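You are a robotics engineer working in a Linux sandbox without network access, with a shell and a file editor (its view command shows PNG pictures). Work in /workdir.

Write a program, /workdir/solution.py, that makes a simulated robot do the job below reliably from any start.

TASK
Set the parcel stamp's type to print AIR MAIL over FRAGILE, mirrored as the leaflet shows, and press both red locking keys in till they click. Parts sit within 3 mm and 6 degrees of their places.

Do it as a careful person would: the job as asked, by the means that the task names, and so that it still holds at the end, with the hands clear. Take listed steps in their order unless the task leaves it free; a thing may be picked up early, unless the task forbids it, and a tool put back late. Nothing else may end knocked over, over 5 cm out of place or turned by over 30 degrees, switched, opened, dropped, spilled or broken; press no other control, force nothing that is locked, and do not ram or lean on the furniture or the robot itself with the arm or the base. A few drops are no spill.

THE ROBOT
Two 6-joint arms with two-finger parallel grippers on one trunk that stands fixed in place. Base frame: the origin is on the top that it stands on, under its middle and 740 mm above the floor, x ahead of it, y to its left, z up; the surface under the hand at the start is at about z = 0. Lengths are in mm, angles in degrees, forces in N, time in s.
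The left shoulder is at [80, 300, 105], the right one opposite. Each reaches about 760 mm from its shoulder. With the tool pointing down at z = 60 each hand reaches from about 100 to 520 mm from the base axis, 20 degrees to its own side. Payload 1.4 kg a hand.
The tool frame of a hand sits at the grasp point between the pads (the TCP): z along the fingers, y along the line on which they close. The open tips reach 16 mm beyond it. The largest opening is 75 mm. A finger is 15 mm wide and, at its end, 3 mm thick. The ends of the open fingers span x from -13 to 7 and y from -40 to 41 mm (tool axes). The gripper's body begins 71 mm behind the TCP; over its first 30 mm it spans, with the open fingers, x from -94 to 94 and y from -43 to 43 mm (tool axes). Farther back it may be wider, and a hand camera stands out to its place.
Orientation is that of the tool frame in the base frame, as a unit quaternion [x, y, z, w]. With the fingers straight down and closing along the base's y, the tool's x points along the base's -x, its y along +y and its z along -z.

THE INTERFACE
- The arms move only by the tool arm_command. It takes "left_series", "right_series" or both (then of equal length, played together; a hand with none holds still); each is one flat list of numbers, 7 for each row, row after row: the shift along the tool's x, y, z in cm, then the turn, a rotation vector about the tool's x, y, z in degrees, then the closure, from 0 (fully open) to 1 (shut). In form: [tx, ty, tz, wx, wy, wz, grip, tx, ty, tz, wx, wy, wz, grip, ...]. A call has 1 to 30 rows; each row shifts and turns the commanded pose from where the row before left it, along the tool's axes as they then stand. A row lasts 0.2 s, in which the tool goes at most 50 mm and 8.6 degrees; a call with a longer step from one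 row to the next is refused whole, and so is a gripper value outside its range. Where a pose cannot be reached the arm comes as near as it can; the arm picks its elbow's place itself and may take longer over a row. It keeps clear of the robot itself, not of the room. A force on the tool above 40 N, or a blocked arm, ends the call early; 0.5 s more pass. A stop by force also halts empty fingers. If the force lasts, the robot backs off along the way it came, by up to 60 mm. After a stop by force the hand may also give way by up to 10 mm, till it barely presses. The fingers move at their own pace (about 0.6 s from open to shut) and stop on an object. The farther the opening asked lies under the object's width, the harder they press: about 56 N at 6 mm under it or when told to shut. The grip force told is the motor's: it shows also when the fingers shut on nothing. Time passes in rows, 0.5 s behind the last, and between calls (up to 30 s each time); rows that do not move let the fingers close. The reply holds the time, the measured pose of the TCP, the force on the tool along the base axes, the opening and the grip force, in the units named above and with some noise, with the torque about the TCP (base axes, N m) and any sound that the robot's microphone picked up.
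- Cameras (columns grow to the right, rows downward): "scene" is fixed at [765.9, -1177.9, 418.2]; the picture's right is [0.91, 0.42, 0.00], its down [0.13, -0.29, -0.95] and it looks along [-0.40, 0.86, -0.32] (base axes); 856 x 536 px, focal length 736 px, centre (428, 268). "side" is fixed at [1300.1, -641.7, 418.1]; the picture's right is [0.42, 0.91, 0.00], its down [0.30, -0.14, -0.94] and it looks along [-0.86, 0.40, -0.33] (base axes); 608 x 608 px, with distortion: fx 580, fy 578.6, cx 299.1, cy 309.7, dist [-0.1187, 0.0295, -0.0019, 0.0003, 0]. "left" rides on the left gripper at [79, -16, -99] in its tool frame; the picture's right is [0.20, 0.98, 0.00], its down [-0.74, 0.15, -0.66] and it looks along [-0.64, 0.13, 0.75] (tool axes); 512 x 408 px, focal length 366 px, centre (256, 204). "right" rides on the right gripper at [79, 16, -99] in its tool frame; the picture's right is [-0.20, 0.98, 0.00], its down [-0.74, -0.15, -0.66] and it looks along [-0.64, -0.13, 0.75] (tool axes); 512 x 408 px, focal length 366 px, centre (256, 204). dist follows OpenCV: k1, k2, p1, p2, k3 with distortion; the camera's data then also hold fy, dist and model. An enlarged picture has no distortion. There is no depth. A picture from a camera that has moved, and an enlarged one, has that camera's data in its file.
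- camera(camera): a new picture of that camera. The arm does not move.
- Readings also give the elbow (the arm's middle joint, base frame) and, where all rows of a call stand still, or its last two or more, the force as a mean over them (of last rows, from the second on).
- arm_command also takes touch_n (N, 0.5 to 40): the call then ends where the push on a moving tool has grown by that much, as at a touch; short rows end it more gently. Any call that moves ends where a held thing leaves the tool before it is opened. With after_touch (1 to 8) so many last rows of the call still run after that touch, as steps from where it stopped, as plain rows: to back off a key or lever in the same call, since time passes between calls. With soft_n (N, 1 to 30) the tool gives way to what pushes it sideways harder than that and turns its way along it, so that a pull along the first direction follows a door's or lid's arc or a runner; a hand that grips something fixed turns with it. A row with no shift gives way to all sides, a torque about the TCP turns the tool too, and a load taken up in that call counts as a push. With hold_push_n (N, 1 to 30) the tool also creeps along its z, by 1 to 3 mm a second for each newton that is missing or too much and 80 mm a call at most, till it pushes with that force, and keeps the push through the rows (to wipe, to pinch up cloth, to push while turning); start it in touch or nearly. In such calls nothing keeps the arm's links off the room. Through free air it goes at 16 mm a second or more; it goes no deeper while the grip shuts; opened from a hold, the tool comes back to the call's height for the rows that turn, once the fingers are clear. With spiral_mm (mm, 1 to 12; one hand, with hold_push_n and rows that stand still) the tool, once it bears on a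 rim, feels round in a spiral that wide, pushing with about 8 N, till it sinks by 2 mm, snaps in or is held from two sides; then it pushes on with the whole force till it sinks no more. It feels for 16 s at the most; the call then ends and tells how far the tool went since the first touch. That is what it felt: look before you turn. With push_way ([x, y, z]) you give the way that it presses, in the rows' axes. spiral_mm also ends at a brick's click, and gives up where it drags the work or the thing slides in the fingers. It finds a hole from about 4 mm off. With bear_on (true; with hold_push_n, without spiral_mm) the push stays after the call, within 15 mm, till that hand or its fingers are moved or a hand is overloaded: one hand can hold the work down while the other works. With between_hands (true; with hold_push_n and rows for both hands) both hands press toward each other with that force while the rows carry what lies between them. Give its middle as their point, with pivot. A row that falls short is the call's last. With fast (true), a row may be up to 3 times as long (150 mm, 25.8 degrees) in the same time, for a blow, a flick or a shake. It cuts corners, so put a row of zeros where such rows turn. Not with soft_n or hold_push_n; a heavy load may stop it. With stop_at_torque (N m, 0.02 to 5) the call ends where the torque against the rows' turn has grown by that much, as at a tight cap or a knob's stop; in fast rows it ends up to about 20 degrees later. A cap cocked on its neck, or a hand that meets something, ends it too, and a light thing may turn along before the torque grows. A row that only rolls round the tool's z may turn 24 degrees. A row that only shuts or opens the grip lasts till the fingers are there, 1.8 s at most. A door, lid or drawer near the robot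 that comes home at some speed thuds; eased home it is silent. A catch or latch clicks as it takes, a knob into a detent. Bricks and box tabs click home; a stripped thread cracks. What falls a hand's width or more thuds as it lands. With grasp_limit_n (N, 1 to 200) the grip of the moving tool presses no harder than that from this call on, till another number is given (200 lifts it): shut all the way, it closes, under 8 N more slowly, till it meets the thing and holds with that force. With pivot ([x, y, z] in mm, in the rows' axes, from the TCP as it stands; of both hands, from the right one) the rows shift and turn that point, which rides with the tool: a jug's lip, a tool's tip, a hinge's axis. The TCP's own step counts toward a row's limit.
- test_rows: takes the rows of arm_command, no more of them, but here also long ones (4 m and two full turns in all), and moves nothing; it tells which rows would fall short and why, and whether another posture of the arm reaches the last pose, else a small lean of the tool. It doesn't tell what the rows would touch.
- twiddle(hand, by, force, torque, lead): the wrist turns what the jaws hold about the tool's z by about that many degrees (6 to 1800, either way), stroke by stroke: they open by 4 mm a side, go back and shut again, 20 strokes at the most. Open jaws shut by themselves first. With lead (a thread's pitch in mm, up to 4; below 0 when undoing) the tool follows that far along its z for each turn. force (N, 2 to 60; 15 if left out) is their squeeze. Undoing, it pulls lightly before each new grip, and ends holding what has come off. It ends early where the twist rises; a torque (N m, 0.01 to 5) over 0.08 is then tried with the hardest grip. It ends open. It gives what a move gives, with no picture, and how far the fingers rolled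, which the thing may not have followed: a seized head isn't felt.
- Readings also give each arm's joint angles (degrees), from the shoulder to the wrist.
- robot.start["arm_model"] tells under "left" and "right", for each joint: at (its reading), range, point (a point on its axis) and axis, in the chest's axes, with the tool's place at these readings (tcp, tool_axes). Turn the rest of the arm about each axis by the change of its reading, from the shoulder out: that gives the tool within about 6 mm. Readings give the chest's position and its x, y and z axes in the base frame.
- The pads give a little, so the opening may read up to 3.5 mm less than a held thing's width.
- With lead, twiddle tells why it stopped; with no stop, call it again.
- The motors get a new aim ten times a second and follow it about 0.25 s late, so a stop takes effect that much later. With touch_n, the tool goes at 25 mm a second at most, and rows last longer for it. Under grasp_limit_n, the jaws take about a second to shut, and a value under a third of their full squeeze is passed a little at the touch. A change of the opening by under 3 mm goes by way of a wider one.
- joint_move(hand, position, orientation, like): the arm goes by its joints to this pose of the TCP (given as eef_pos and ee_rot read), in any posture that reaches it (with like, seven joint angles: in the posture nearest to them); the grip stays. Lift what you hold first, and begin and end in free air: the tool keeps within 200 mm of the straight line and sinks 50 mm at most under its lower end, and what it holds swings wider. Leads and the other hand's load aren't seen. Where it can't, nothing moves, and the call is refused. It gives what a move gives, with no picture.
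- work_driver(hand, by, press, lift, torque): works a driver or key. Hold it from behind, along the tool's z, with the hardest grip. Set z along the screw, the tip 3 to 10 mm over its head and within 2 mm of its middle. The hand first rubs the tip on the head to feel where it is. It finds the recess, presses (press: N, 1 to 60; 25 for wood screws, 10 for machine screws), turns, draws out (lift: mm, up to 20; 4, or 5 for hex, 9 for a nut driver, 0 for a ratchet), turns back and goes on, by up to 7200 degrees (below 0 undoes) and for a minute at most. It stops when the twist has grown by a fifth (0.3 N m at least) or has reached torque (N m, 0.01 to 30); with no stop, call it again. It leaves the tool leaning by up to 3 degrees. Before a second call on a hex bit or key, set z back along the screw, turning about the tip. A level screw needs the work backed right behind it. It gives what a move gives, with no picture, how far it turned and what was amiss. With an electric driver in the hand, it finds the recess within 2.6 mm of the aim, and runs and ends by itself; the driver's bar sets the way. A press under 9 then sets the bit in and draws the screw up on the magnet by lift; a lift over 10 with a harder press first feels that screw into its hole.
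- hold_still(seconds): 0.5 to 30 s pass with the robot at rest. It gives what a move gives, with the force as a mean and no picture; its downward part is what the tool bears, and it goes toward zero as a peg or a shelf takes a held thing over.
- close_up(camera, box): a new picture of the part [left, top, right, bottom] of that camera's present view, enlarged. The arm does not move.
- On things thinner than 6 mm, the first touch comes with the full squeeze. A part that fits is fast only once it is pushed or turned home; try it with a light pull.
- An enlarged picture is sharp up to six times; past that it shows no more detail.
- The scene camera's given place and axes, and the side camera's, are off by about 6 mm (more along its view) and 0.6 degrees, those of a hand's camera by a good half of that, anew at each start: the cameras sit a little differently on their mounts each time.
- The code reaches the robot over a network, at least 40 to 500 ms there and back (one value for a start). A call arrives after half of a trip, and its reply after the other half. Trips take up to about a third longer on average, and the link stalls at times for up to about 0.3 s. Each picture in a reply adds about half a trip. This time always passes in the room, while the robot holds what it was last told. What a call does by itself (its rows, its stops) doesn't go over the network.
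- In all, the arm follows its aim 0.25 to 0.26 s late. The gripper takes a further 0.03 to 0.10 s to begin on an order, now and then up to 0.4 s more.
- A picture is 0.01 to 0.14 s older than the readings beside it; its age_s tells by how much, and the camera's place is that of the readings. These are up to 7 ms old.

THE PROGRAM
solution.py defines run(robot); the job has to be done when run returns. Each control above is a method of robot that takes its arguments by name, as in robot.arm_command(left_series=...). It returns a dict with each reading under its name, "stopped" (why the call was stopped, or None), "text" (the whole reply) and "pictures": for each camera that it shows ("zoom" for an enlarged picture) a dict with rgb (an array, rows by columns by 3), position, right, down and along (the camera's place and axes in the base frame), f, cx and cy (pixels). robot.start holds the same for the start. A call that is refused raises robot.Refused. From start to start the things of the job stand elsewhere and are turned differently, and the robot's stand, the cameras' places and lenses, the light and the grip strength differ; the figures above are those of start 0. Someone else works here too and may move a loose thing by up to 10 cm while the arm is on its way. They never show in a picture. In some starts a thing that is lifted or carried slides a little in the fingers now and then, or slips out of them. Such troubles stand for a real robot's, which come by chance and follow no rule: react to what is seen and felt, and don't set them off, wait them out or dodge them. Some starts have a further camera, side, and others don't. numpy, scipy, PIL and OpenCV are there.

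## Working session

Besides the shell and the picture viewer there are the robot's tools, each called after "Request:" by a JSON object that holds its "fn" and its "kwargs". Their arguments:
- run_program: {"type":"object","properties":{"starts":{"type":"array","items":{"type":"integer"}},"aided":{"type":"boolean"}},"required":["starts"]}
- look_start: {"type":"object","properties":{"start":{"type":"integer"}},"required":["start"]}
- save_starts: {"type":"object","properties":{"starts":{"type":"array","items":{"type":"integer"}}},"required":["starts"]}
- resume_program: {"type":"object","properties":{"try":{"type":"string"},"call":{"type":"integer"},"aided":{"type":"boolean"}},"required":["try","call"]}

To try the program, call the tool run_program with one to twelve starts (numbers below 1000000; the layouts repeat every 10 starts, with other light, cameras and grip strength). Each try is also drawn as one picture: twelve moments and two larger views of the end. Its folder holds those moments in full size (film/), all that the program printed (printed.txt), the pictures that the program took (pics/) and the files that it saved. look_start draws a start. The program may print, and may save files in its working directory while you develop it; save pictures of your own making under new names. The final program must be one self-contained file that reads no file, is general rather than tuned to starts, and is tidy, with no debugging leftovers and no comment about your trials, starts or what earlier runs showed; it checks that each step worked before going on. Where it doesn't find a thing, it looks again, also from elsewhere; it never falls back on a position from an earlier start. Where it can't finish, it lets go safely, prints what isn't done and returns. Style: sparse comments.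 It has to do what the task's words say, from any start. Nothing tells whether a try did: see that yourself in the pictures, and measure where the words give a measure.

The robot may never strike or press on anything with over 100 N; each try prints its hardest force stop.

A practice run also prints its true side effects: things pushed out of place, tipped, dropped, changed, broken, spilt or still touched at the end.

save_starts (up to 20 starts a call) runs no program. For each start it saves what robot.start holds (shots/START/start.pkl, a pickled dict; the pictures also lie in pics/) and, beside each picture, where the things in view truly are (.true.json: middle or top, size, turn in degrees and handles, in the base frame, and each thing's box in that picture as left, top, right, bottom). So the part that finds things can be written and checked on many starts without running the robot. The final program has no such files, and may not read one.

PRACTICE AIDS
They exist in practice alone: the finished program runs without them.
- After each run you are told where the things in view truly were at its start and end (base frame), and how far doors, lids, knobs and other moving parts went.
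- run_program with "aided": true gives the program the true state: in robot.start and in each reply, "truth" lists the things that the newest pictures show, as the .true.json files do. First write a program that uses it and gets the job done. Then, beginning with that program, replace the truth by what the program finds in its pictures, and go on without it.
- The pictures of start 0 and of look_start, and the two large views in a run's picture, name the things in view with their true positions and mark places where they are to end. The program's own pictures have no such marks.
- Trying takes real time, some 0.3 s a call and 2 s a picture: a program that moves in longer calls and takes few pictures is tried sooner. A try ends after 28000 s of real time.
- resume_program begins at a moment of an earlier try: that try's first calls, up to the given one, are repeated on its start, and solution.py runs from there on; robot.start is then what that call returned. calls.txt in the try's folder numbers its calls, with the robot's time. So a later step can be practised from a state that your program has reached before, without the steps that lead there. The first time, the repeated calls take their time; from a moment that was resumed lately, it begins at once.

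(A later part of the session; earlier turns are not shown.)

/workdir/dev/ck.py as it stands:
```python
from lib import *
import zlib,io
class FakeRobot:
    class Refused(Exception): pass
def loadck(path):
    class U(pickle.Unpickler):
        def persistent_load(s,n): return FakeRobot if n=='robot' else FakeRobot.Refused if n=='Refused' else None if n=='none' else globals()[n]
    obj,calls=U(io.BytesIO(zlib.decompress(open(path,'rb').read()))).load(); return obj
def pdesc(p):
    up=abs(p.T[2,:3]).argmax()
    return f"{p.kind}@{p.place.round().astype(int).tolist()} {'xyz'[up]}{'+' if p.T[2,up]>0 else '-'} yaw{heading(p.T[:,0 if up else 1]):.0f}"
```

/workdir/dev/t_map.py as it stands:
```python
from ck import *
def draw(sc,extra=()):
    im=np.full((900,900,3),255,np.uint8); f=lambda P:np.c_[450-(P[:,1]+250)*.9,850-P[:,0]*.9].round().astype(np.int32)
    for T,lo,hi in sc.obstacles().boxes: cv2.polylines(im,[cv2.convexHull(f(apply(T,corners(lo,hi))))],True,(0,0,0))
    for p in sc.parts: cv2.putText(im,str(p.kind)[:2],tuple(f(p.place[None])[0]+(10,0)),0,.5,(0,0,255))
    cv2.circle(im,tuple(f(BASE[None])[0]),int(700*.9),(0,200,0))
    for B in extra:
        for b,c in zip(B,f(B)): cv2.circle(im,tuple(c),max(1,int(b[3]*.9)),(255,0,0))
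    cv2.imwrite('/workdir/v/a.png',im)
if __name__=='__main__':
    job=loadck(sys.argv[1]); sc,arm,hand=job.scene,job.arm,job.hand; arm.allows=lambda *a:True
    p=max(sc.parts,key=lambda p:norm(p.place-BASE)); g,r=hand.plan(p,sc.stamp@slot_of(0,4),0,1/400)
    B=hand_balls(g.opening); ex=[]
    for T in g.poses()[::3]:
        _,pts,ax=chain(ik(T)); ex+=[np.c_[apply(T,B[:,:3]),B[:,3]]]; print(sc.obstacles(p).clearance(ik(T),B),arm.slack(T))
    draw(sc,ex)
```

```bash
cd /workdir; cat src/p91_hand.py
```

```text
# ---------------------------------------------------------------- picking up and putting down

TIP = np.array([1.5, 0, 16])  # the middle of the fingertips' end
UP = np.array([0., 0, 1])
FINGER_BACK = 43.3  # the slant of the fingers' back
HOVER, RELEASE_OPENING = 45, 31
SETTING_PITCHES = {1: (24, 16, 32, 6, 40), -1: (0, 12, -12, 24, -24)}  # the camera over the free channel, or the row
FLIPS = ((50, -33), (42, -33), (48, -25), (36, -33))  # pitch on the camera's side, and on the other


def level(v):
    return np.r_[v[:2], 0] / norm(v[:2])


def squared(R):
    """The nearest turn that leaves one axis upright."""
    axis = abs(R[2]).argmax()
    up = R[:, axis] * np.sign(R[2, axis])
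    lean = np.cross(up, UP)
    return rot(lean / max(norm(lean), 1e-9) * math.degrees(math.asin(norm(lean)))) @ R


class Grasp:
    """The hand on a resting part. A positive pitch lowers the camera; `release` is the pitch for letting go."""

    def __init__(self, part, closing, pitch, forward=0., rise=0., release=None, final=False, bonus=0., roll=0.):
        self.part, self.pitch, self.final, self.bonus = part, pitch, final, bonus
        self.release = pitch if release is None else release
        self.closing = level(closing)
        R = np.column_stack([np.cross(self.closing, -UP), self.closing, -UP])
        tip = part.place + forward * R[:, 0] + rise * UP
        R = R @ ry(-pitch) @ rz(roll)
        self.T = pose(R, tip - R @ TIP)
        self.way = (UP - R[:, 2]) / norm(UP - R[:, 2])
        across = abs(R[:, 1] @ part.T[:3, :3])
        self.width, self.skew = across @ part.size, math.degrees(math.acos(min(1, across.max())))
        self.openings, self.loose = self.width + np.array([16, 10, 5]), False

    def above(self, distance=HOVER):
        return shift(*self.way * distance) @ self.T

    def poses(self):
        return [self.T, self.above(15), self.above()]

    def hold(self):
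        """The part's pose in the tool's frame."""
        return inv(self.T) @ self.part.T


class Shove(Grasp):
    """The open hand lies flat and rolled, which reaches farthest, and sweeps a part along with its lower finger.

    The sweep's way is turned toward the wrist by `bias`; the fingertip must lie beyond the line of that push."""

    PLAY = 5

    def __init__(self, part, closing, pitch, roll, opening, bias, length):
        super().__init__(part, closing, pitch, roll=roll)
        side = np.sign(roll)
        self.sweep, self.length, self.openings = rz(side * bias) @ self.closing * side, length, [opening]
        half = abs(self.closing @ part.T[:3, :3]) @ part.size / 2
        tip = part.place + (5.5 + bias / 5) * np.cross(self.closing, UP) - (half + self.PLAY) * side * self.closing
        self.T[:3, 3] = (*tip[:2], part.bottom + 7) - self.T[:3, :3] @ (7, -side * opening / 2, 16)
        self.touching = shift(*self.PLAY * side * self.closing)

    def swept(self, share):
        return shift(*self.sweep * self.length * share)

    def poses(self):
        later = [self.swept(.5) @ self.T, self.swept(1) @ self.T, self.swept(1) @ self.above()]
        return super().poses() + [self.touching @ T for T in later]


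def setting_grasps(part):
    """Grasps that leave the part's foot free for the channel, and its side free for its neighbour."""
    for T, (side, pitches) in itertools.product(part.frames(), SETTING_PITCHES.items()):
        for rank, pitch in enumerate(pitches if T[2, 2] > .9 else ()):
            s, c = math.sin(math.radians(pitch)), math.cos(math.radians(pitch))
            slant = (1 - s) * math.tan(math.radians(FINGER_BACK - pitch)) if side > 0 else max(0, s / c)
            forward = side * max(0, 5.5 * c + 11 * slant + 1.2 - part.size[0] / 2)
            yield Grasp(part.at(T), side * T[:3, 1], pitch, forward, 10.5 + 5.5 * abs(s) - part.size[2] / 2,
                        final=True, bonus=.15 * side - .07 * rank)


def turning_grasps(part):
    """Grasps from which the part can be tipped so that its face comes nearer to the top."""
    R = part.T[:3, :3]
    faces = [] if R[2, 2] > .5 else [R[:, 2]] if R[2, 2] > -.5 else [R[:, 0], R[:, 1], -R[:, 0], -R[:, 1]]
    for face, (low, high) in itertools.product(faces, FLIPS):
        yield Grasp(part, np.cross(-UP, face), low, release=high, bonus=(low - high) / 80)
        yield Grasp(part, np.cross(UP, face), high, release=low, bonus=(low - high) / 80)


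def carrying_grasps(part):
    for axis, side in itertools.product(range(3), (-1, 1)):
        if abs(part.T[2, axis]) < .5:
            for pitch in (10, 25, -5, -20, 38, 46, 52, 56):
                for forward, rise in ((0, 1), (4, 3), (-4, 2), (6, 6))[:4 if pitch > 30 else 3]:
                    yield Grasp(part, side * part.T[:3, axis], pitch, forward, rise, min(pitch, max(pitch - 15, 25)))


def loose_grasps(part):
    """Grasps that are not square to the part. The more askew, the deeper they must be, or they squeeze it out."""
    outward = heading(part.place - BASE)
    ways = [(turn, pitch, 0) for turn in range(0, 360, 10) for pitch in (-20, 0, 20, 35)]
    ways += itertools.product(range(-30, 31, 5), range(47, 62, 2), (-24, -16, -8, 0, 8, 16, 24, 28, 32))
    for (turn, pitch, roll), (forward, rise) in itertools.product(ways, ((-4, 1), (-4, 5.5), (0, 3), (0, 5.5))):
        grasp = Grasp(part, rz(outward + turn)[:, 1], pitch, forward, rise, roll=roll)
        grasp.loose, grasp.bonus = True, -grasp.skew / 25 - (forward + rise + abs(roll) / 3) / 20
        if abs(wrap(heading(grasp.T[:, 1]) - part.yaw, 90)) + 3 * forward < 18:
            yield grasp


def awkwardness(spots, boxes):
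    room, radius = boxes.distance(spots * (1, 1, 0) + (0, 0, 5)), norm(spots[:, :2] - BASE[:2], axis=1)
    return (70 - room).clip(0) / 25 + ((radius - 320) / 120) ** 2


def shoves(part, boxes):
    """Sweeps that bring a far part nearer."""
    outward = part.place - BASE
    for side, turn, bias, length in itertools.product((1, -1), range(0, 33, 8), (10, 20, 30), (18, 30, 50)):
        path = part.place + np.outer((0, .5, 1), rz(heading(outward) + side * (90 + turn + bias))[:, 0] * length)
        gain = -np.diff(awkwardness(path, boxes)).sum()
        if norm(outward) > 560 and gain > 0 and boxes.distance(path[1:] * (1, 1, 0) + (0, 0, 5)).min() > 18:
            for pitch, roll, opening in itertools.product((62, 67, 71, 74), (44, 52, 60, 70), (42, 65)):
                shove = Shove(part, rz(heading(outward) + side * turn)[:, 1], pitch, side * roll, opening, bias, length)
                shove.bonus = 1.5 * gain
                yield shove


class Hand:
    """Gets a part into the grip that suits its place, turning it on the table as often as that takes."""

    def __init__(self, scene):
        self.scene, self.arm = scene, scene.arm
        self.table = np.float32([(0, 0), BASE[:2], scene.stamp[:2, 3]])  # an outline within which the table is sure to be
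        self.grasp = None
        self.mishaps = []  # poses of the tool at which something went wrong

    @contextlib.contextmanager
    def attempt(self, T):
        self.mishaps.append(T)
        yield
        self.mishaps.pop()

    def ease(self, poses, boxes, opening):
        """From 0 to 2, by the room and the joints' play left in these poses; 0 if one of them cannot be taken."""
        slack = min(self.arm.slack(T) for T in poses)
        if slack < 1:
            return 0
        balls = hand_balls(opening)
        room = 5
        for T in poses:
            room = min(room, boxes.clearance(ik(T), balls))
            if room < 1:
                return 0
        return min(slack, 15) / 15 + room / 5

    def rate(self, grasp, boxes, slot):
        grasp.ease = 0
        for opening, worth in zip(grasp.openings, (1, .9, .8)) if self.arm.slack(grasp.T) >= 1 else ():
            ease = self.ease(grasp.poses(), boxes, opening) * worth
            if ease > grasp.ease:
                grasp.ease, grasp.opening = ease, opening
            if ease > 1.6:
                break
        if grasp.ease and grasp.final:
            T = slot @ inv(grasp.hold())
            grasp.ease = min(grasp.ease, .6 + (self.ease([T, shift(z=35) @ T], boxes, RELEASE_OPENING) or -.6))
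        return grasp.ease

    def useful_grasps(self, part):
        return list(turning_grasps(part)) or (list(setting_grasps(part)) if part.kind else [])

    def plan(self, part, slot, first_rank, inertia):
        """The best way to handle a part, from the most useful rank that has one, and where to let go of it."""
        boxes, here = self.scene.obstacles(part), ik(self.arm.goal)
        around = part.place + corners((-8, -8, -8), (8, 8, 8))
        self.table = cv2.convexHull(np.float32([*self.table, *(part.place[:2] for part in self.scene.parts)]))[:, 0]

        def merit(grasp):
            eyes = [apply(grasp.above(height), self.arm.calibration.mount[:3, 3]) for height in (9, HOVER)]
            hidden = np.mean([boxes.screens(eye, around) for eye in eyes])
            poses = [grasp.T] + [slot @ inv(grasp.hold())] * grasp.final
            tried = sum(math.exp(-norm(gap(T, mishap)) ** 2 / 600) for T in poses for mishap in self.mishaps)
            return grasp.ease + grasp.bonus - inertia * abs(ik(grasp.T) - here).max() - 1.5 * hidden - .6 * tried

        useful = [] if self.scene.on_stamp(part.place) else self.useful_grasps(part)
        ranks = useful, carrying_grasps(part), loose_grasps(part), shoves(part, boxes)
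        for rank, grasps in list(enumerate(ranks))[first_rank:]:
            ranked = sorted((g for g in grasps if self.rate(g, boxes, slot)), key=merit, reverse=True)[:40]
            allowed = (g for g in ranked if self.scene.route(g.above(), g.opening, [shift(z=-1.5) @ g.T]))
            for grasp in itertools.islice(allowed, 6):
                if grasp.final or isinstance(grasp, Shove):
                    return grasp, rank
                grasp.rest = self.towing_place(grasp, boxes) if grasp.loose else self.resting_place(grasp, boxes, slot)
                if grasp.rest is not None:
                    return grasp, rank
        raise Setback("the part is out of reach")

    def on_table(self, spot, margin):
        return spot[0] > 60 and cv2.pointPolygonTest(self.table, tuple(spot[:2]), True) > margin

    def free_spots(self, boxes, near):
        """Places of bare table, the handiest first."""
        scene = self.scene
        spots = scene.spots[~scene.unseen & (norm(scene.spots - BASE, axis=1) < 540)]
        spots = np.array([spot for spot in spots if self.on_table(spot, 10)] + [near])
        spots = spots[boxes.distance(spots * (1, 1, 0) + (0, 0, 5)) > 32]
        chosen = []
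        for spot in spots[np.argsort(norm(spots - near, axis=1) / 250 + awkwardness(spots, boxes))]:
            if all(norm(spot - other) > 55 for other in chosen):
                chosen.append(spot)
        return chosen[:14]

    def resting_place(self, grasp, boxes, slot, least=0):
        """The tool's pose for putting a part down so that the next grasp is an easy one."""
        hold, best = grasp.hold(), (least, None)
        tipped = grasp.T[:3, :3] @ ry(grasp.pitch - grasp.release)
        for count, spot in enumerate(self.free_spots(boxes, grasp.part.place)):
            for turn in range(0, 360, 15):
                T = self.over_table(pose(rz(turn) @ tipped, spot - rz(turn) @ tipped @ hold[:3, 3]), grasp.part.at(hold))
                ease = self.ease([T, shift(z=HOVER) @ T], boxes, grasp.width + 12)
                if ease <= max(0, best[0]):
                    continue
                after = grasp.part.at(pose(squared((T @ hold)[:3, :3]), (T @ hold)[:3, 3]))
                after.T[2, 3] -= after.bottom
                if after.kind is None and after.T[2, 2] > -.5:
                    after.kind = BLANK
                ease = self.next_ease(after, boxes, slot, ease)
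                best = max(best, (ease - abs(wrap(turn)) / 2000, T), key=lambda b: b[0])
            if best[0] > max(.3, 1.6 - .15 * count):
                break
        return best[1]

    def towing_place(self, grasp, boxes):
        """The tool's pose, turned as it is, for putting a loosely held part down in a handier place."""
        place = grasp.part.place
        spots = np.array([place + rz(turn)[:, 0] * length for turn in range(0, 360, 15) for length in (50, 80, 110, 140)])
        gains = awkwardness(place[None], boxes) - awkwardness(spots, boxes)
        for spot in spots[np.argsort(-gains)][:(gains > 0).sum()]:
            T = shift(*spot - place) @ grasp.T
            if self.on_table(spot, -25) and boxes.distance(np.array([(*spot[:2], 5)]))[0] > 25:
                if self.ease([T, shift(z=25) @ T], boxes, grasp.opening):
                    return T
        return None

    def next_ease(self, part, boxes, slot, enough):
        grasps, best = self.useful_grasps(part), 0
        for grasp in grasps:
            best = max(best, self.rate(grasp, boxes, slot) + min(0, grasp.bonus))
            if best >= enough:
                break
        return min(best, enough) if grasps else enough

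    @staticmethod
    def over_table(T, held):
        """The pose at which a held part just touches the table."""
        return shift(z=-apply(T @ held.T, corners(-held.size / 2, held.size / 2))[:, 2].min()) @ T

    def follow(self, grasp, part):
        """The same grasp on a part that has been measured anew."""
        frame = min(part.frames(), key=lambda T: gap(T, grasp.part.T)[1])
        if gap(frame, grasp.part.T)[1] > 15 or part.kind != grasp.part.kind:
            raise Setback("the part does not lie as it seemed")
        turn = wrap(heading(frame[:3, :3] @ grasp.part.T[:3, :3].T @ grasp.closing) - heading(grasp.closing))
        move = pose(rz(turn), frame[:3, 3]) @ shift(*-grasp.part.place)
        grasp.T, grasp.part, grasp.closing = move @ grasp.T, part.at(frame), rz(turn) @ grasp.closing

    def find_again(self, part):
        """A close look at a part and at what lies around it."""
        scene, kind = self.scene, part.kind
        self.arm.steady()
        found = scene.reread(part)
        if not found and scene.obstacles(part).screens(self.arm.imagine(self.arm.T).eye, part.corners()).mean() < .3:
            scene.lose(part)
        for other in scene.parts:
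            if found and other is not part and norm(other.place - part.place) < 50:
                scene.reread(other)
        scene.observe(self.arm.look(), scene.on_stamp(part.place))
        if not found or part not in scene.parts or part.kind != kind:
            raise Setback("the part is not where it was")

    def approach(self, part, slot):
        """Hovers over a part till the plan for it holds in a close look."""
        rank = 0
        for looks in range(5):
            grasp, rank = self.plan(part, slot, rank if looks > 1 else 0, (1 + looks ** 2) / 400)
            grasp.part = grasp.part.at(grasp.part.T)
            distance, angle = gap(self.arm.goal, grasp.above())
            if looks and distance < 14 and angle < 12:
                return grasp
            with self.attempt(grasp.T):
                self.scene.travel(grasp.above(), grasp.opening)
                self.find_again(part)
        raise Setback("no grasp holds")

    def close_in(self, grasp, part):
        """From the hover down to the part, with a last look on the way."""
        arm, scene = self.arm, self.scene
        arm.set_jaws(grasp.opening)
        stopped = arm.line(grasp.above(30), 20) or arm.line(grasp.above(9), 12)
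        arm.steady()
        try:
            if stopped or not scene.reread(part):
                raise Setback(stopped or "the part is not between the fingers")
            self.follow(grasp, part)
        except Setback:
            arm.line(grasp.above())
            raise
        arm.settle(grasp.T, .8)

    def shove(self, shove, part):
        arm, start = self.arm, self.arm.goal
        stopped = arm.play(line_steps(start, shove.touching @ start, 3)
                           + line_steps(shove.touching @ start, shove.swept(1) @ shove.touching @ start, 5))
        part.T = shove.swept(1) @ pose(rz(wrap(heading(shove.closing) - part.yaw, 90)) @ part.T[:3, :3], part.place)
        arm.line(shift(*shove.way * HOVER) @ inv(shove.touching) @ arm.goal, 15)
        if stopped:
            raise Setback(stopped)

    def take(self, grasp, part):
        arm, scene = self.arm, self.scene
        hold = inv(arm.T) @ grasp.part.T
        arm.jaws(0)
        across = abs(hold[1, :3]).argmax()
        narrowest, widest = (part.size.min(), grasp.width) if grasp.loose else (part.size[across],) * 2
        if not narrowest - 3.5 < arm.opening < widest + 2.5:
            arm.jaws(grasp.opening)
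            arm.line(grasp.above())
            raise Setback("the fingers missed the part")
        lean = np.cross(hold[:3, across] * np.sign(hold[1, across]), (0, 1, 0)) * (not grasp.loose)
        part.T = pose(rot(np.degrees(lean)) @ hold[:3, :3], hold[:3, 3] * (1, 0, 1))
        scene.parts.remove(part)
        scene.held, self.grasp = part, grasp
        arm.line(grasp.above(30 if grasp.loose else HOVER), 20)
        self.check_hold()

    def feel_hold(self):
        if self.arm.opening < 8:
            self.scene.lose(self.scene.held.at(self.arm.T), 200)
            self.scene.held, self.scene.stamp_in_doubt = None, True
            raise Setback("the part slipped out")

    def check_hold(self):
        """Measures how the held part sits; False if the picture does not show that."""
        arm, part = self.arm, self.scene.held
        self.feel_hold()
        if self.grasp.loose:
            return False
        T, quality = fit_held(arm.zoom(apply(arm.T, part.place), 52), self.scene.white, part)
        if quality > 1:
            part.T = T
        return quality > 1

    def put_down(self, T):
        arm, scene = self.arm, self.scene
        scene.travel(shift(z=25) @ T)
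        self.check_hold()
        part = scene.held
        T = self.over_table(T, part)
        arm.line(shift(z=-1) @ T, 10)
        self.let_go(max(arm.opening, self.grasp.width) + 12)
        part.T = pose(squared(part.T[:3, :3]), part.place)
        part.T[2, 3] -= part.bottom
        scene.parts.append(part)

    def let_go(self, opening):
        arm, part = self.arm, self.scene.held
        part.T, self.scene.held = arm.T @ part.T, None
        arm.jaws(opening)
        way = UP - arm.goal[:3, 2]
        arm.line(shift(*way / norm(way) * HOVER) @ arm.goal, 20)

    def lay_aside(self, slot):
        """Puts the held part back on the table."""
        scene, grasp = self.scene, self.grasp
        rest = self.resting_place(grasp, scene.obstacles(), slot, least=-1)
        if rest is None:
            raise Setback("no room to put the part down")
        self.put_down(rest)

    def fetch(self, part, slot):
        """One pick: True if the part is now held as it is to be set. One that lies on the stamp goes to the table."""
        grasp = self.approach(part, slot)
        with self.attempt(grasp.T):
            self.close_in(grasp, part)
            (self.shove if isinstance(grasp, Shove) else self.take)(grasp, part)
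        if self.scene.held and not grasp.final:
            self.put_down(grasp.rest)
        return grasp.final
```

```bash
cd /workdir; cat src/p92_set.py src/p93_run.py
```

```text
# ---------------------------------------------------------------- setting the type

TEXT = ([*"AIR", BLANK, *"MAIL", KEY], [*"FRAGILE", KEY])  # each row from the end at the stamp's +x
GIVE = .1  # mm that the arm bends, unread, for each newton
HARDEST_PRESS = 22


def slot_of(row, index):
    """A part's place in the stamp's frame, with the type pushed to one end and the key to the other."""
    middle, half = CHANNELS[row]
    if TEXT[row][index] == KEY:
        return shift(KEY_SIZE[0] / 2 - half, middle, KEY_SIZE[2] / 2 - CHANNEL_DEPTH)
    return shift(half - TYPE_SIZE[0] * (index + .5), middle, TYPE_SIZE[2] / 2 - CHANNEL_DEPTH)


def play_of(row):
    return 2 * CHANNELS[row][1] - sum(size_of(kind)[0] for kind in TEXT[row])


class Setter:
    """Sets a held part in its channel. Places are in the stamp's frame, as the last close look showed it."""

    def __init__(self, hand):
        self.hand, self.scene, self.arm = hand, hand.scene, hand.arm
        self.stamp = self.scene.stamp

    def held_at(self):
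        return inv(self.stamp) @ self.arm.T @ self.scene.held.T

    def tool_for(self, T):
        return self.stamp @ T @ inv(self.scene.held.T)

    def move(self, x=0., z=0., mm=3):
        return self.arm.line(shift(*self.stamp[:3, :3] @ (x, 0, z)) @ self.arm.goal, mm)

    def fit_stamp(self, view):
        scene, bare = self.scene, copy.copy(view)
        if scene.held:
            bare.hide(scene.held.at(view.hand @ scene.held.T).corners(), 6)
        return fit_rails(bare, scene.stamp, sum(scene.rows, []))

    def measure(self, slot):
        """A close look at the stamp around a slot; None if the rails do not show where they should."""
        scene = self.scene
        view = self.arm.zoom(apply(scene.stamp, (slot[0, 3], slot[1, 3] / 3, 0)) + 12 * level(self.arm.T[:3, 0]), 115)
        fit = self.fit_stamp(view)
        if fit.quality() < .4:
            return None
        self.stamp, seen = fit.T, inv(scene.stamp) @ fit.T
        scene.stamp = scene.stamp @ pose(rz(heading(seen[:, 0])), (0, seen[1, 3], 0))  # the rails tell little else
        return view

    def stands(self, view, part):
        """Whether a picture shows a part upright in its place, with the right letter the right way round."""
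        if view is None:
            return False
        colour, lettered = part_colours(view, self.scene.white)[part.kind == KEY], part.kind in STROKES
        others = [other.at(self.stamp @ other.T).box() for row in self.scene.rows for other in row if other is not part]
        view.screen = Boxes(others + [(self.stamp, (-90, y - 9, -9), (90, y + 9, -.5)) for y in (-40, 0, 40)])
        fits = [fit_cuboid(view, colour, self.stamp @ shift(x) @ part.T, part.size, lettered, (4, .6, .5, .3, .5, .6),
                           self.stamp[:3, :3]) for x in (0, -3, 3, -6)]
        for fit in sorted(fits, key=Fit.quality, reverse=True)[:3]:
            if fit.quality() > .45 and apply(inv(self.stamp), fit.T[:3, 3])[2] < part.place[2] + 3:
                if lettered:
                    letter, T = read_letter(view, fit.T) or (None, fit.T)
                    if letter == part.kind and gap(T, fit.T)[1] < 90:
                        return True
                else:
                    top = apply(fit.T, face_corners(part.size * (.6, .7, 1), 2, 1))
                    if sample(colour * view.free, view.project(np.vstack([top, top.mean(0)]))).mean() > .6:
                        return True
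        return False

    def check_grip(self, slot):
        """Makes sure that the fingers, as they hold the part now, will stay off the rails and the neighbours."""
        T, balls = self.tool_for(slot), hand_balls(17)
        rails = Boxes([(self.stamp @ shift(z=-2), *box) for box in STAMP_BOXES] + self.scene.leaflet)
        types = Boxes([part.at(self.stamp @ part.T).box() for row in self.scene.rows for part in row] + self.scene.leaflet)
        if self.arm.slack(T) < 0 or min(rails.clearance(ik(T), balls), types.clearance(ik(T), balls) + .8) < 0:
            raise Setback("the part has shifted in the fingers")

    def hover(self, T, slot):
        """Brings the part over a place, and measures both the grip and the stamp there."""
        hand, scene = self.hand, self.scene
        self.stamp = scene.stamp
        self.check_grip(slot)
        scene.travel(self.tool_for(shift(z=CHANNEL_DEPTH + 28) @ T))
        scene.stamp_in_doubt = True
        for height in (19, 28, 38):
            hand.feel_hold()
            self.arm.line(self.tool_for(shift(z=CHANNEL_DEPTH + height) @ T), 8)
            if hand.check_hold() and self.measure(slot):
                self.check_grip(slot)
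                return
        raise Setback("the part or the stamp is not as it was")

    def sink(self, depth):
        """Goes down through what should be free air."""
        end, steps = self.arm.T[2, 3] - depth, math.ceil(depth / 8)
        for left in range(steps)[::-1]:
            if self.move(z=-depth / steps, mm=4) or self.arm.T[2, 3] > end + left * depth / steps + 4:
                raise Setback("something is in the way")

    def steer(self, T, tries, mm=40):
        """Nudges the part toward a pose in all but the way of the channel."""
        self.hand.feel_hold()
        self.arm.settle(self.tool_for(shift(self.held_at()[0, 3] - T[0, 3]) @ T), .6, tries, mm=mm)
        self.hand.feel_hold()

    def slide(self, x):
        """Eases the part along the channel, to a place or up against what stands before that."""
        for least, most in ((.7, 20), (1.5, 3)):
            missing = x - self.held_at()[0, 3]
            if abs(missing) > least and self.move(x=np.clip(missing, -most, most)):
                raise Setback("the part is stuck")
            self.hand.feel_hold()

    def press(self, T):
        """Lowers the part onto a place from just above the rails; gives the height at which it bears."""
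        above = shift(z=CHANNEL_DEPTH + 4) @ T
        if self.held_at()[2, 3] < above[2, 3] - 2:
            self.move(z=self.tool_for(above)[2, 3] - self.arm.goal[2, 3], mm=6)
        self.steer(above, 2)
        self.slide(T[0, 3])
        self.steer(above, 3)
        self.steer(shift(z=-3) @ T, 1, mm=3)
        return self.held_at()[2, 3] + GIVE * max(0, self.arm.force[2])

    def seat(self, T, offsets):
        """Tries a place and others close by till the part goes down between the rails, then eases off."""
        arm, highest = self.arm, -math.inf
        self.sink(self.held_at()[2, 3] - T[2, 3] - CHANNEL_DEPTH - 4)
        for offset in offsets:
            height = self.press(shift(*offset) @ T) - T[2, 3]
            highest = max(highest, height)
            if height < 4 or height < min(6, highest - 5):
                self.move(z=max(0, arm.T[2, 3] - arm.goal[2, 3] - 1))
                return
        raise Setback("the part does not go into the channel")

    def set_block(self, row, slot):
        """The block comes down well away from its neighbour, and slides up to it in the channel."""
        self.hover(shift(-13) @ slot, slot)
        self.seat(shift(-8.5) @ slot, [(0, y) for y in (0, -1.8, 1.8, -3.5, 3.5)])
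        self.slide(slot[0, 3] + 1)
        self.release(row, slot)

    def set_key(self, row, slot):
        """The key comes in from the side, and goes down along the last block."""
        self.hover(shift(-9) @ slot, slot)
        self.seat(shift(play_of(row)) @ slot, [(0, 0), (3, 0), (2, -1.8), (2, 1.8), (-2, 0), (6, 0)])
        self.slide(slot[0, 3] - 1)
        self.release(row, slot)

    def release(self, row, slot):
        """Lets go, and counts the part as set if it is seen to stand in its place."""
        scene, part = self.scene, self.scene.held
        self.arm.jaws(RELEASE_OPENING)
        scene.held, part.T = None, slot
        scene.rows[row].append(part)
        for rise in (30, 15, 20):
            self.move(z=rise, mm=12)
            if self.stands(self.measure(slot), part):
                scene.stamp_in_doubt = False
                return
            self.arm.set_jaws(55)
        scene.rows[row].pop()
        raise Setback("the part does not stand in the channel")

    def come_over(self, ways, slot, opening, height):
        """Takes the empty hand to some height above the handiest of these poses; gives that pose."""
        scene, boxes, here = self.scene, self.scene.obstacles(), ik(self.arm.goal)

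        def merit(T):
            ease = self.hand.ease([scene.stamp @ shift(z=z) @ T for z in (8, 30)], boxes, opening)
            return ease and 3 + ease - abs(ik(scene.stamp @ T) - here).max() / 100

        T = max(ways, key=merit)
        scene.travel(scene.stamp @ shift(z=30) @ T, opening)
        self.arm.line(scene.stamp @ shift(z=height + 5) @ T, 8)
        if not self.measure(slot):
            self.stamp = scene.stamp
        self.arm.settle(self.stamp @ shift(z=height) @ T)
        return T

    def justify(self, row):
        """Takes the row by a middle block and draws its second half up to the key, which shares out the play."""
        arm, half = self.arm, self.scene.rows[row][4:-1]
        ways = [Grasp(half[0], np.array([0, side, 0]), pitch, 0, 3).T for side in (-1, 1) for pitch in (10, 20)]
        self.come_over(ways, half[0].T, RELEASE_OPENING, 14)
        self.sink(14)
        arm.jaws(0)
        gripped = abs(arm.opening - TYPE_SIZE[1]) < 3
        if gripped:
            self.move(x=-play_of(row) - 4, mm=2)
            for block in half:
                block.T = shift(-play_of(row)) @ block.T
        arm.jaws(RELEASE_OPENING)
        self.move(z=25, mm=12)
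        return gripped

    def lock(self, row, along):
        """Presses on the key with the shut fingertips; True if it clicks."""
        arm, key = self.arm, self.scene.rows[row][-1]
        heard, turns = arm.clicks, [rz(turn) @ DOWN @ ry(-pitch) for turn in range(0, 360, 30) for pitch in (20, 30)]
        self.come_over([pose(R, key.place + (along, 0, KEY_SIZE[2] / 2) - R @ (7, 0, 16)) for R in turns], key.T, 0, 7)
        above = arm.goal
        for _ in range(9):
            if arm.clicks > heard or arm.force[2] > HARDEST_PRESS or self.move(z=-2.5):
                break
        arm.line(shift(z=20) @ above, 8)
        return arm.clicks > heard


# ---------------------------------------------------------------- the job

class Unfinished(Exception):
    """The job cannot go on."""


class Job:
    def __init__(self, robot):
        self.arm = Arm(robot)
        self.scene = Scene(self.arm)
        self.troubles = Setback, robot.Refused, ValueError, cv2.error  # the last two come of fits to useless pictures
        self.hand = self.setter = None
        self.locked = [False] * len(TEXT)
        self.resurveys = 0

    def persist(self, step, tries):
        """Repeats a step till it reports success, and recovers from each setback."""
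        troubled = False
        for _ in range(tries):
            try:
                if troubled:
                    self.recover()
                troubled = False
                if step():
                    return True
            except self.troubles:
                troubled = True
        return False

    def recover(self):
        """Gets the hand clear and empty, and the stamp known again."""
        arm, scene = self.arm, self.scene
        if arm.T[2, 3] < 140:
            arm.line(shift(z=25) @ arm.T, 10)
        if scene.held:
            self.hand.feel_hold()
            self.hand.lay_aside(scene.stamp @ slot_of(0, 4))
        if scene.stamp_in_doubt:
            scene.review_stamp()

    def survey(self):
        scene = self.scene
        if not self.hand:
            scene.find_leaflet(scene.calibrate())
            self.hand = Hand(scene)
            self.setter = Setter(self.hand)
        while scene.search(3):
            pass
        return True

    def name_blank(self):
        """A block is the blank if it has no letter on any side, or none on top while all letters are found."""
        scene = self.scene
        known = [part.kind for part in scene.parts + scene.set_parts()]
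        wanted = [kind for row in TEXT for kind in row if kind in STROKES]
        complete = all(known.count(kind) >= wanted.count(kind) for kind in wanted)
        for part in sorted((part for part in scene.parts if part.kind is None), key=lambda part: -len(part.bare)):
            unseen = part.unseen_faces()
            if not len(unseen) or complete and unseen[0, 2] < .5 and len(part.bare) > 1:
                part.kind = BLANK
                part.face_toward(UP)
                return True
        return False

    def find(self, kind):
        """The part to pick next: a stray on the stamp, one of a kind, or a block to turn over for its letter."""
        scene = self.scene
        for _ in range(50):
            strays = [part for part in scene.parts if scene.on_stamp(part.place)]
            if strays:
                return min(strays, key=lambda part: 300 * part.setbacks + part.place @ scene.stamp[:3, 0])
            alike = [part for part in scene.parts if part.kind == kind]
            if alike:
                return min(alike, key=lambda part: 300 * part.setbacks + norm(part.place - scene.stamp[:3, 3]))
            unread = [part for part in scene.parts if part.kind is None and kind != KEY]
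            unread.sort(key=lambda part: (part.setbacks, norm(part.place - self.arm.T[:3, 3])))
            if any(scene.inspect(part) for part in unread) or kind == BLANK and self.name_blank() or scene.search(.3):
                continue
            for part in unread:
                if len(part.unseen_faces()) and part.setbacks < 3:
                    part.face_toward(part.unseen_faces()[0])
                    return part
            if self.resurveys == 3:
                raise Unfinished(f"no {kind} is to be found")
            self.resurveys += 1
            scene.unseen[:] = True
            scene.review_stamp()
        raise Setback("the search goes on too long")

    def step(self, row):
        """One pick toward the next place in a row; True once that place is filled."""
        scene = self.scene
        index = len(scene.rows[row])
        kind, slot = TEXT[row][index], slot_of(row, index)
        part, heard = self.find(kind), self.arm.clicks
        part.setbacks += 1
        part.looks = 0
        if self.hand.fetch(part, scene.stamp @ slot):
            with self.hand.attempt(scene.stamp @ slot @ inv(part.T)):
                (self.setter.set_key if kind == KEY else self.setter.set_block)(row, slot)
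            self.locked[row] = kind == KEY and self.arm.clicks > heard
        part.setbacks -= 1
        return len(scene.rows[row]) > index

    def lock(self, row):
        self.locked[row] = self.locked[row] or any(self.setter.lock(row, along) for along in (-.5, 2, -3))
        return self.locked[row]

    def work(self):
        self.arm.park_left()
        self.arm.line(polar(0, 300, 170, 5))
        if not self.persist(self.survey, 4):
            raise Unfinished("the stamp cannot be found")
        for row, text in enumerate(TEXT):
            for kind in text:
                if not self.persist(lambda: self.step(row), 18):
                    raise Unfinished(f"the {kind} of row {row + 1} cannot be set")
            if not self.persist(lambda: self.setter.justify(row), 3):
                print(f"Row {row + 1} is not evened out.")
            self.persist(lambda: self.lock(row), 3)

    def withdraw(self):
        """Puts down what the hand holds, and takes it away from the stamp."""
        self.scene.stamp_in_doubt = False
        if self.scene.held:
            self.recover()
        boxes = self.scene.obstacles()
        rests = [polar(azimuth, 320, 190, 22) for azimuth in (-35, -10, 15, -60)]
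        rests += [shift(z=rise) @ self.arm.goal for rise in (70, 50, 30)]
        return any(self.scene.roomy(T, boxes) and self.scene.reaches(T) for T in rests)

    def report(self):
        for row, text in enumerate(TEXT):
            missing = text[len(self.scene.rows[row]):]
            if missing:
                print(f"Row {row + 1} still lacks: {', '.join(missing)}.")
            elif not self.locked[row]:
                print(f"The key of row {row + 1} has not clicked.")


def run(robot):
    job = Job(robot)
    try:
        job.work()
    except Unfinished as reason:
        print(f"Not done: {reason}.")
    if not job.persist(job.withdraw, 4):
        print("The hand is not withdrawn.")
    job.report()
```

```bash
cd /workdir; cat dev/watch.py dev/dbg.py dev/build.py dev/e22.py dev/t_far8.py; nproc
```

```text
watch(Scene,'reread',lambda s,r,p:(r,pdesc(p),round(p.bottom,1)))
watch(Scene,'lose',lambda s,r,p,*a:(pdesc(p),))
watch(Scene,'inspect',lambda s,r,p:r and (pdesc(p),sorted(p.bare)))
watch(Scene,'review_stamp',lambda s,r:(s.stamp[:3,3].round(1),[pdesc(p) for p in s.parts if s.on_stamp(p.place)]))
def _pl(s,r,p,*a):
    g=r[0]
    return (p.kind,f'rank{r[1]} final={g.final} b{g.bonus:.2f} p{g.pitch}>{g.release} o{g.opening:.0f} e{g.ease:.1f}'+(f' LOOSE skew{g.skew:.0f} {ik(g.T).round()} {(g.rest-g.T)[:2,3].round()}' if g.loose else f' SHOVE {wrap(heading(g.sweep)-heading(p.place-BASE)):.0f} L{g.length} turn{wrap(heading(g.closing)-90-heading(p.place-BASE)):.0f} {ik(g.T).round()}' if isinstance(g,Shove) else ''))
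watch(Hand,'plan',_pl)
watch(Hand,'shove',lambda s,r,g,p:(pdesc(p),'r',round(norm((p.place-BASE)[:2]))))
Dbg.q=[0]
def _wrap(name,pick):
    f=globals()[name]
    def g(*a,**k):
        r=f(*a,**k); Dbg.q.append(pick(r)); return r
    globals()[name]=g
_wrap('fit_held',lambda r:r[1]); _wrap('fit_rails',lambda r:r.quality())
_fc=fit_cuboid
def fit_cuboid(*a,**k):
    r=_fc(*a,**k); Dbg.fits=getattr(Dbg,'fits',[])[-3:]+[r]; return r
watch(Hand,'check_hold',lambda s,q,*a:(Dbg.q[-1],s.arm.opening,s.scene.held.place.round(1),np.degrees(np.arcsin((s.arm.T@s.scene.held.T)[2,:3].clip(-1,1))).round()))
watch(Setter,'press',lambda s,h,T:(T[:2,3].round(1),'h',h,s.held_at()[:2,3].round(1),'F',s.arm.force[2]))
watch(Setter,'measure',lambda s,v,*a:(bool(v),Dbg.q[-1],apply(inv(Dbg.S0),s.stamp[:3,3]).round(1),heading(s.stamp[:,0]),'side%+.0f'%-(level(s.arm.T[:3,0])@s.stamp[:3,0])))
watch(Setter,'slide',lambda s,r,x:(x,s.held_at()[:3,3].round(1),'F',(s.arm.force@s.stamp[:3,:3]).round()))
def _sf(s,r,v,p):
    f=max(Dbg.fits,key=Fit.quality); return (p.kind,str(r),(apply(inv(s.stamp),f.T[:3,3])-p.place).round(1),'q',f.quality())
watch(Setter,'stands',_sf)
watch(Setter,'justify',lambda s,r,*a:(str(r),))
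watch(Setter,'sink',lambda s,r,d:None)
watch(Scene,'travel',lambda s,r,*a,**k:None)
watch(Hand,'put_down',lambda s,r,T:(pdesc(s.scene.parts[-1]),))
watch(Setter,'lock',lambda s,r,*a:(str(r),a))
watch(Job,'find',lambda s,r,k:(k,pdesc(r)))
watch(Job,'recover')
def _sv(s,r):
    Dbg.S0=s.scene.stamp; checkpoint(s); return [pdesc(p) for p in s.scene.parts]
watch(Job,'survey',_sv)
_step=Job.step
def _st(s,row):
    try: return _step(s,row)
    except s.troubles as e:
        note('!! SETBACK',e)
        if not isinstance(e,Setback): import traceback; print('BUG',traceback.format_exc()[-700:])
        raise
Job.step=_st
_note=Arm.note
def _nt(s,r):
    _note(s,r)
    if r.get('stopped'): note('STOP',r['stopped'][:110])
    for l in r.get('text','').splitlines():
        if not l.startswith(('left','right_','right joints','stop','chest','clock')) and l.strip() and 'pic' not in l: note('TEXT',l[:150])
Arm.note=_nt
_allows=Arm.allows
def _al(s,*a):
    r=_allows(s,*a)
    if not r: note('refused',Dbg.text[:260].replace('\n',' '))
    return r
Arm.allows=_al
_run=run
def run(robot):
    _init=Job.__init__
    def init(s,r): _init(s,r); Dbg.job=s
    Job.__init__=init
    try: _run(Spy(robot))
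    finally: dump(Dbg.job.scene); note('END',[len(r) for r in Dbg.job.scene.rows],Dbg.job.locked)


import pickle,time
class Dbg:
    LOG=[]; tag=None; t0=0; truth={}
def note(*a):
    print(f'[{len(Dbg.LOG)} c{Dbg.calls} {time.process_time()-Dbg.t0:.0f}s]',*[np.round(x,2) if isinstance(x,(np.ndarray,float,np.floating)) else x for x in a])
class Spy:
    def __init__(s,robot): s.r=robot; s.start=robot.start; s.Refused=robot.Refused; Dbg.calls=0; Dbg.t0=time.process_time()
    def __getattr__(s,k):
        f=getattr(s.r,k)
        def g(**kw):
            Dbg.calls+=1; r=f(**kw)
            Dbg.text=r.get('text','')
            if r.get('truth'): Dbg.truth=r['truth']
            return r
        return g
_look=Arm.look
def _lk(s,box=None):
    v=_look(s,box); Dbg.LOG.append(dict(T=v.T,told=v.told,open=v.opening,tag=Dbg.tag,hand=v.hand,call=Dbg.calls)); return v
Arm.look=_lk
def pdesc(p):
    up=abs(p.T[2,:3]).argmax()
    return f"{p.kind}@{p.place.round().astype(int).tolist()} {'xyz'[up]}{'+' if p.T[2,up]>0 else '-'} yaw{heading(p.T[:,0 if up else 1]):.0f}"
def dump(sc,name='log.pkl'):
    arm=sc.arm
    pickle.dump(dict(log=Dbg.LOG,white=sc.white,stamp=sc.stamp,leaflet=sc.leaflet,x=arm.calibration.x,mount=arm.calibration.mount,trays=sc.trays,green=sc.green,unseen=sc.unseen,parts=[(p.kind,p.T,p.bare) for p in sc.parts]),open(name,'wb'))
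import io,base64,zlib
class _P(pickle.Pickler):
    def persistent_id(s,o):
        if isinstance(o,Spy): return 'robot'
        if isinstance(o,type) and o.__name__=='Refused': return 'Refused'
        if isinstance(o,type) and globals().get(o.__name__) is o and o.__module__==Spy.__module__: return o.__name__
        if isinstance(o,np.ndarray) and o.ndim==3 and o.shape[:2]==(408,512): return 'none'
def checkpoint(obj):
    f=io.BytesIO(); _P(f,4).dump((obj,Dbg.calls)); open(f'ck_{Dbg.calls:04d}.z','wb').write(zlib.compress(f.getvalue()))
def restore(robot):
    class U(pickle.Unpickler):
        def persistent_load(s,n): return robot if n=='robot' else robot.Refused if n=='Refused' else None if n=='none' else globals()[n]
    obj,Dbg.calls=U(io.BytesIO(zlib.decompress(base64.b64decode(STATE)))).load(); return obj
STATE=None
def watch(cls,name,fmt=None):
    f=getattr(cls,name)
    def g(s,*a,**k):
        try: r=f(s,*a,**k)
        except Setback as e: note('!',name,e); raise
        x=fmt(s,r,*a,**k) if fmt else [r]
        if x: note(name,*x)
        return r
    setattr(cls,name,g)
import sys,glob,base64
args=sys.argv[1:]; ck=[a for a in args if a.endswith('.z')]
parts=sorted(glob.glob('/workdir/src/p[0-9]*.py'))+['/workdir/dev/'+a for a in args if a not in ck]
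s=''.join(open(p).read() for p in parts)
if ck: s+='\nSTATE="%s"\n'%base64.b64encode(open(ck[0],'rb').read()).decode()
compile(s,'solution.py','exec'); open('/workdir/solution.py','w').write(s)


def tru(p):
    t=[x for x in Dbg.truth if 'block' in x['name'] or 'key' in x['name']]
    x=min(t,key=lambda x:norm(np.array(x['centre'])-p.place)) if t else None
    return x and (x['name'][:9],x['centre'],x['yaw'],x['tilt'])
def run(robot):
    if STATE: job=restore(Spy(robot))
    else:
        job=Job(Spy(robot)); job.arm.park_left(); job.arm.line(polar(0,300,170,5)); job.persist(job.survey,3)
    sc,arm,hand=job.scene,job.arm,job.hand; Dbg.S0=sc.stamp; slot=sc.stamp@slot_of(0,4)
    try:
      for p in list(sc.parts):
          while p.kind is None and p in sc.parts and sc.inspect(p): pass
      job.name_blank()
      todo=[p for p in sc.parts if p.kind not in ('T','Y','P') and (norm((p.place-BASE)[:2])>620 or norm((p.place-BASE)[:2])<130 or p.T[2,2]<.9)]
      todo.sort(key=lambda p:-norm(p.place-BASE))
      note('TODO',[pdesc(p) for p in todo])
      for part in todo:
        note('=====',pdesc(part))
        for k in range(9):
            try:
                if part not in sc.parts: part=min(sc.parts,key=lambda p:norm(p.place-part.place)); note('now',pdesc(part))
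                if part.kind is None:
                    part.looks=0
                    if sc.inspect(part): continue
                    if job.name_blank(): continue
                    if len(part.unseen_faces()): part.face_toward(part.unseen_faces()[0])
                if hand.fetch(part,slot): note('FINAL'); hand.lay_aside(slot); break
                note('truth',tru(part))
            except job.troubles as e:
                note('!! SETBACK',e); job.recover()
    finally: dump(sc)
from ck import *
job=loadck(sys.argv[1]); sc,arm,hand=job.scene,job.arm,job.hand
arm.allows=lambda *a:True
slot=sc.stamp@slot_of(0,4)
p=max(sc.parts,key=lambda p:norm(p.place-BASE)); T0=p.T.copy()
for d in ((0,0),(4,0),(0,5),(-3,-5),(3,5)):
  p.T=shift(*d)@T0; print('---')
  for k in range(7):
    try: g,rank=hand.plan(p,slot,0,1/400)
    except Setback as e: print(pdesc(p),e); break
    print(pdesc(p),round(norm((p.place-BASE)[:2])),rank,f'b{g.bonus:.2f} p{g.pitch} e{g.ease:.1f} skew{g.skew:.0f}',ik(g.T).round(),(round(wrap(heading(g.sweep)-heading(p.place-BASE))),g.length,round(wrap(heading(g.closing)-90-heading(p.place-BASE)))) if rank==3 else '')
    if rank<3: break
    turn = wrap(heading(g.closing) - heading(p.T[:, abs(p.T[2, :3]).argmin()]), 90)
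    p.T=g.swept(1)@pose(rz(turn)@p.T[:3,:3],p.place)
2
```

```bash
cd /workdir/dev; export OMP_NUM_THREADS=1; ls ../runs/032_start34/*.z ../runs/031_start39/*.z; time python3 t_far8.py ../runs/032_start34/ck_0150.z; python3 t_map.py ../runs/032_start34/ck_0150.z; cat t_map.py | tail -3
```

```text
../runs/031_start39/ck_0161.z
../runs/032_start34/ck_0150.z
---
None@[786, -245, 11] z+ yaw20 728 3 b0.87 p71 e1.3 skew36 [-2. 75. 38. -3. 76. 55.] (128, 18, 8)
None@[774, -232, 11] z+ yaw12 717 2 b-1.93 p59 e0.6 skew33 [ 2. 74. 30. 18. 83. 28.] 
---
None@[790, -245, 11] z+ yaw20 732 3 b1.04 p71 e0.8 skew28 [-3. 78. 33. -2. 75. 65.] (128, 30, 8)
None@[770, -223, 11] z+ yaw12 714 2 b-2.02 p59 e0.5 skew30 [ 2. 72. 33. 17. 77. 24.] 
---
None@[786, -240, 11] z+ yaw20 729 3 b0.61 p71 e1.2 skew28 [-3. 75. 40. -5. 75. 65.] (118, 18, 8)
None@[777, -225, 11] z+ yaw13 720 3 b0.08 p71 e1.3 skew42 [-2. 78. 31.  2. 68. 44.] (136, 18, 16)
None@[762, -214, 11] z+ yaw22 708 3 b0.05 p67 e1.5 skew31 [-2. 75. 36.  4. 67. 60.] (126, 18, 16)
None@[750, -200, 11] z+ yaw23 the part is out of reach
---
None@[783, -250, 11] z+ yaw20 725 3 b0.84 p71 e1.9 skew42 [-2. 73. 41. -5. 77. 47.] (128, 18, 8)
None@[771, -236, 11] z+ yaw12 714 2 b-1.93 p59 e0.9 skew33 [ 2. 71. 34. 16. 83. 28.] 
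---
None@[789, -240, 11] z+ yaw20 732 3 b0.91 p71 e0.8 skew28 [-3. 78. 34. -2. 75. 65.] (128, 18, 8)
None@[777, -227, 11] z+ yaw13 721 3 b0.00 p67 e1.5 skew31 [-1. 75. 36.  3. 76. 64.] (128, 30, 8)
None@[756, -205, 11] z+ yaw14 703 3 b0.25 p71 e1.2 skew28 [-2. 71. 47. -7. 66. 61.] (136, 18, 16)
None@[742, -194, 11] z+ yaw24 the part is out of reach
3.072433165061812 11.410183235129402
2.9447156733021416 18.481854999423
    for T in g.poses()[::3]:
        _,pts,ax=chain(ik(T)); ex+=[np.c_[apply(T,B[:,:3]),B[:,3]]]; print(sc.obstacles(p).clearance(ik(T),B),arm.slack(T))
    draw(sc,ex)
real	0m48.946s
user	0m48.800s
sys	0m0.048s
```

```bash
cd /workdir/dev; cat t_map.py; ls -t ../v | head -3
```

```text
from ck import *
def draw(sc,extra=()):
    im=np.full((900,900,3),255,np.uint8); f=lambda P:np.c_[450-(P[:,1]+250)*.9,850-P[:,0]*.9].round().astype(np.int32)
    for T,lo,hi in sc.obstacles().boxes: cv2.polylines(im,[cv2.convexHull(f(apply(T,corners(lo,hi))))],True,(0,0,0))
    for p in sc.parts: cv2.putText(im,str(p.kind)[:2],tuple(f(p.place[None])[0]+(10,0)),0,.5,(0,0,255))
    cv2.circle(im,tuple(f(BASE[None])[0]),int(700*.9),(0,200,0))
    for B in extra:
        for b,c in zip(B,f(B)): cv2.circle(im,tuple(c),max(1,int(b[3]*.9)),(255,0,0))
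    cv2.imwrite('/workdir/v/a.png',im)
if __name__=='__main__':
    job=loadck(sys.argv[1]); sc,arm,hand=job.scene,job.arm,job.hand; arm.allows=lambda *a:True
    p=max(sc.parts,key=lambda p:norm(p.place-BASE)); g,r=hand.plan(p,sc.stamp@slot_of(0,4),0,1/400)
    B=hand_balls(g.opening); ex=[]
    for T in g.poses()[::3]:
        _,pts,ax=chain(ik(T)); ex+=[np.c_[apply(T,B[:,:3]),B[:,3]]]; print(sc.obstacles(p).clearance(ik(T),B),arm.slack(T))
    draw(sc,ex)
a.png
b.png
sc2.png
```

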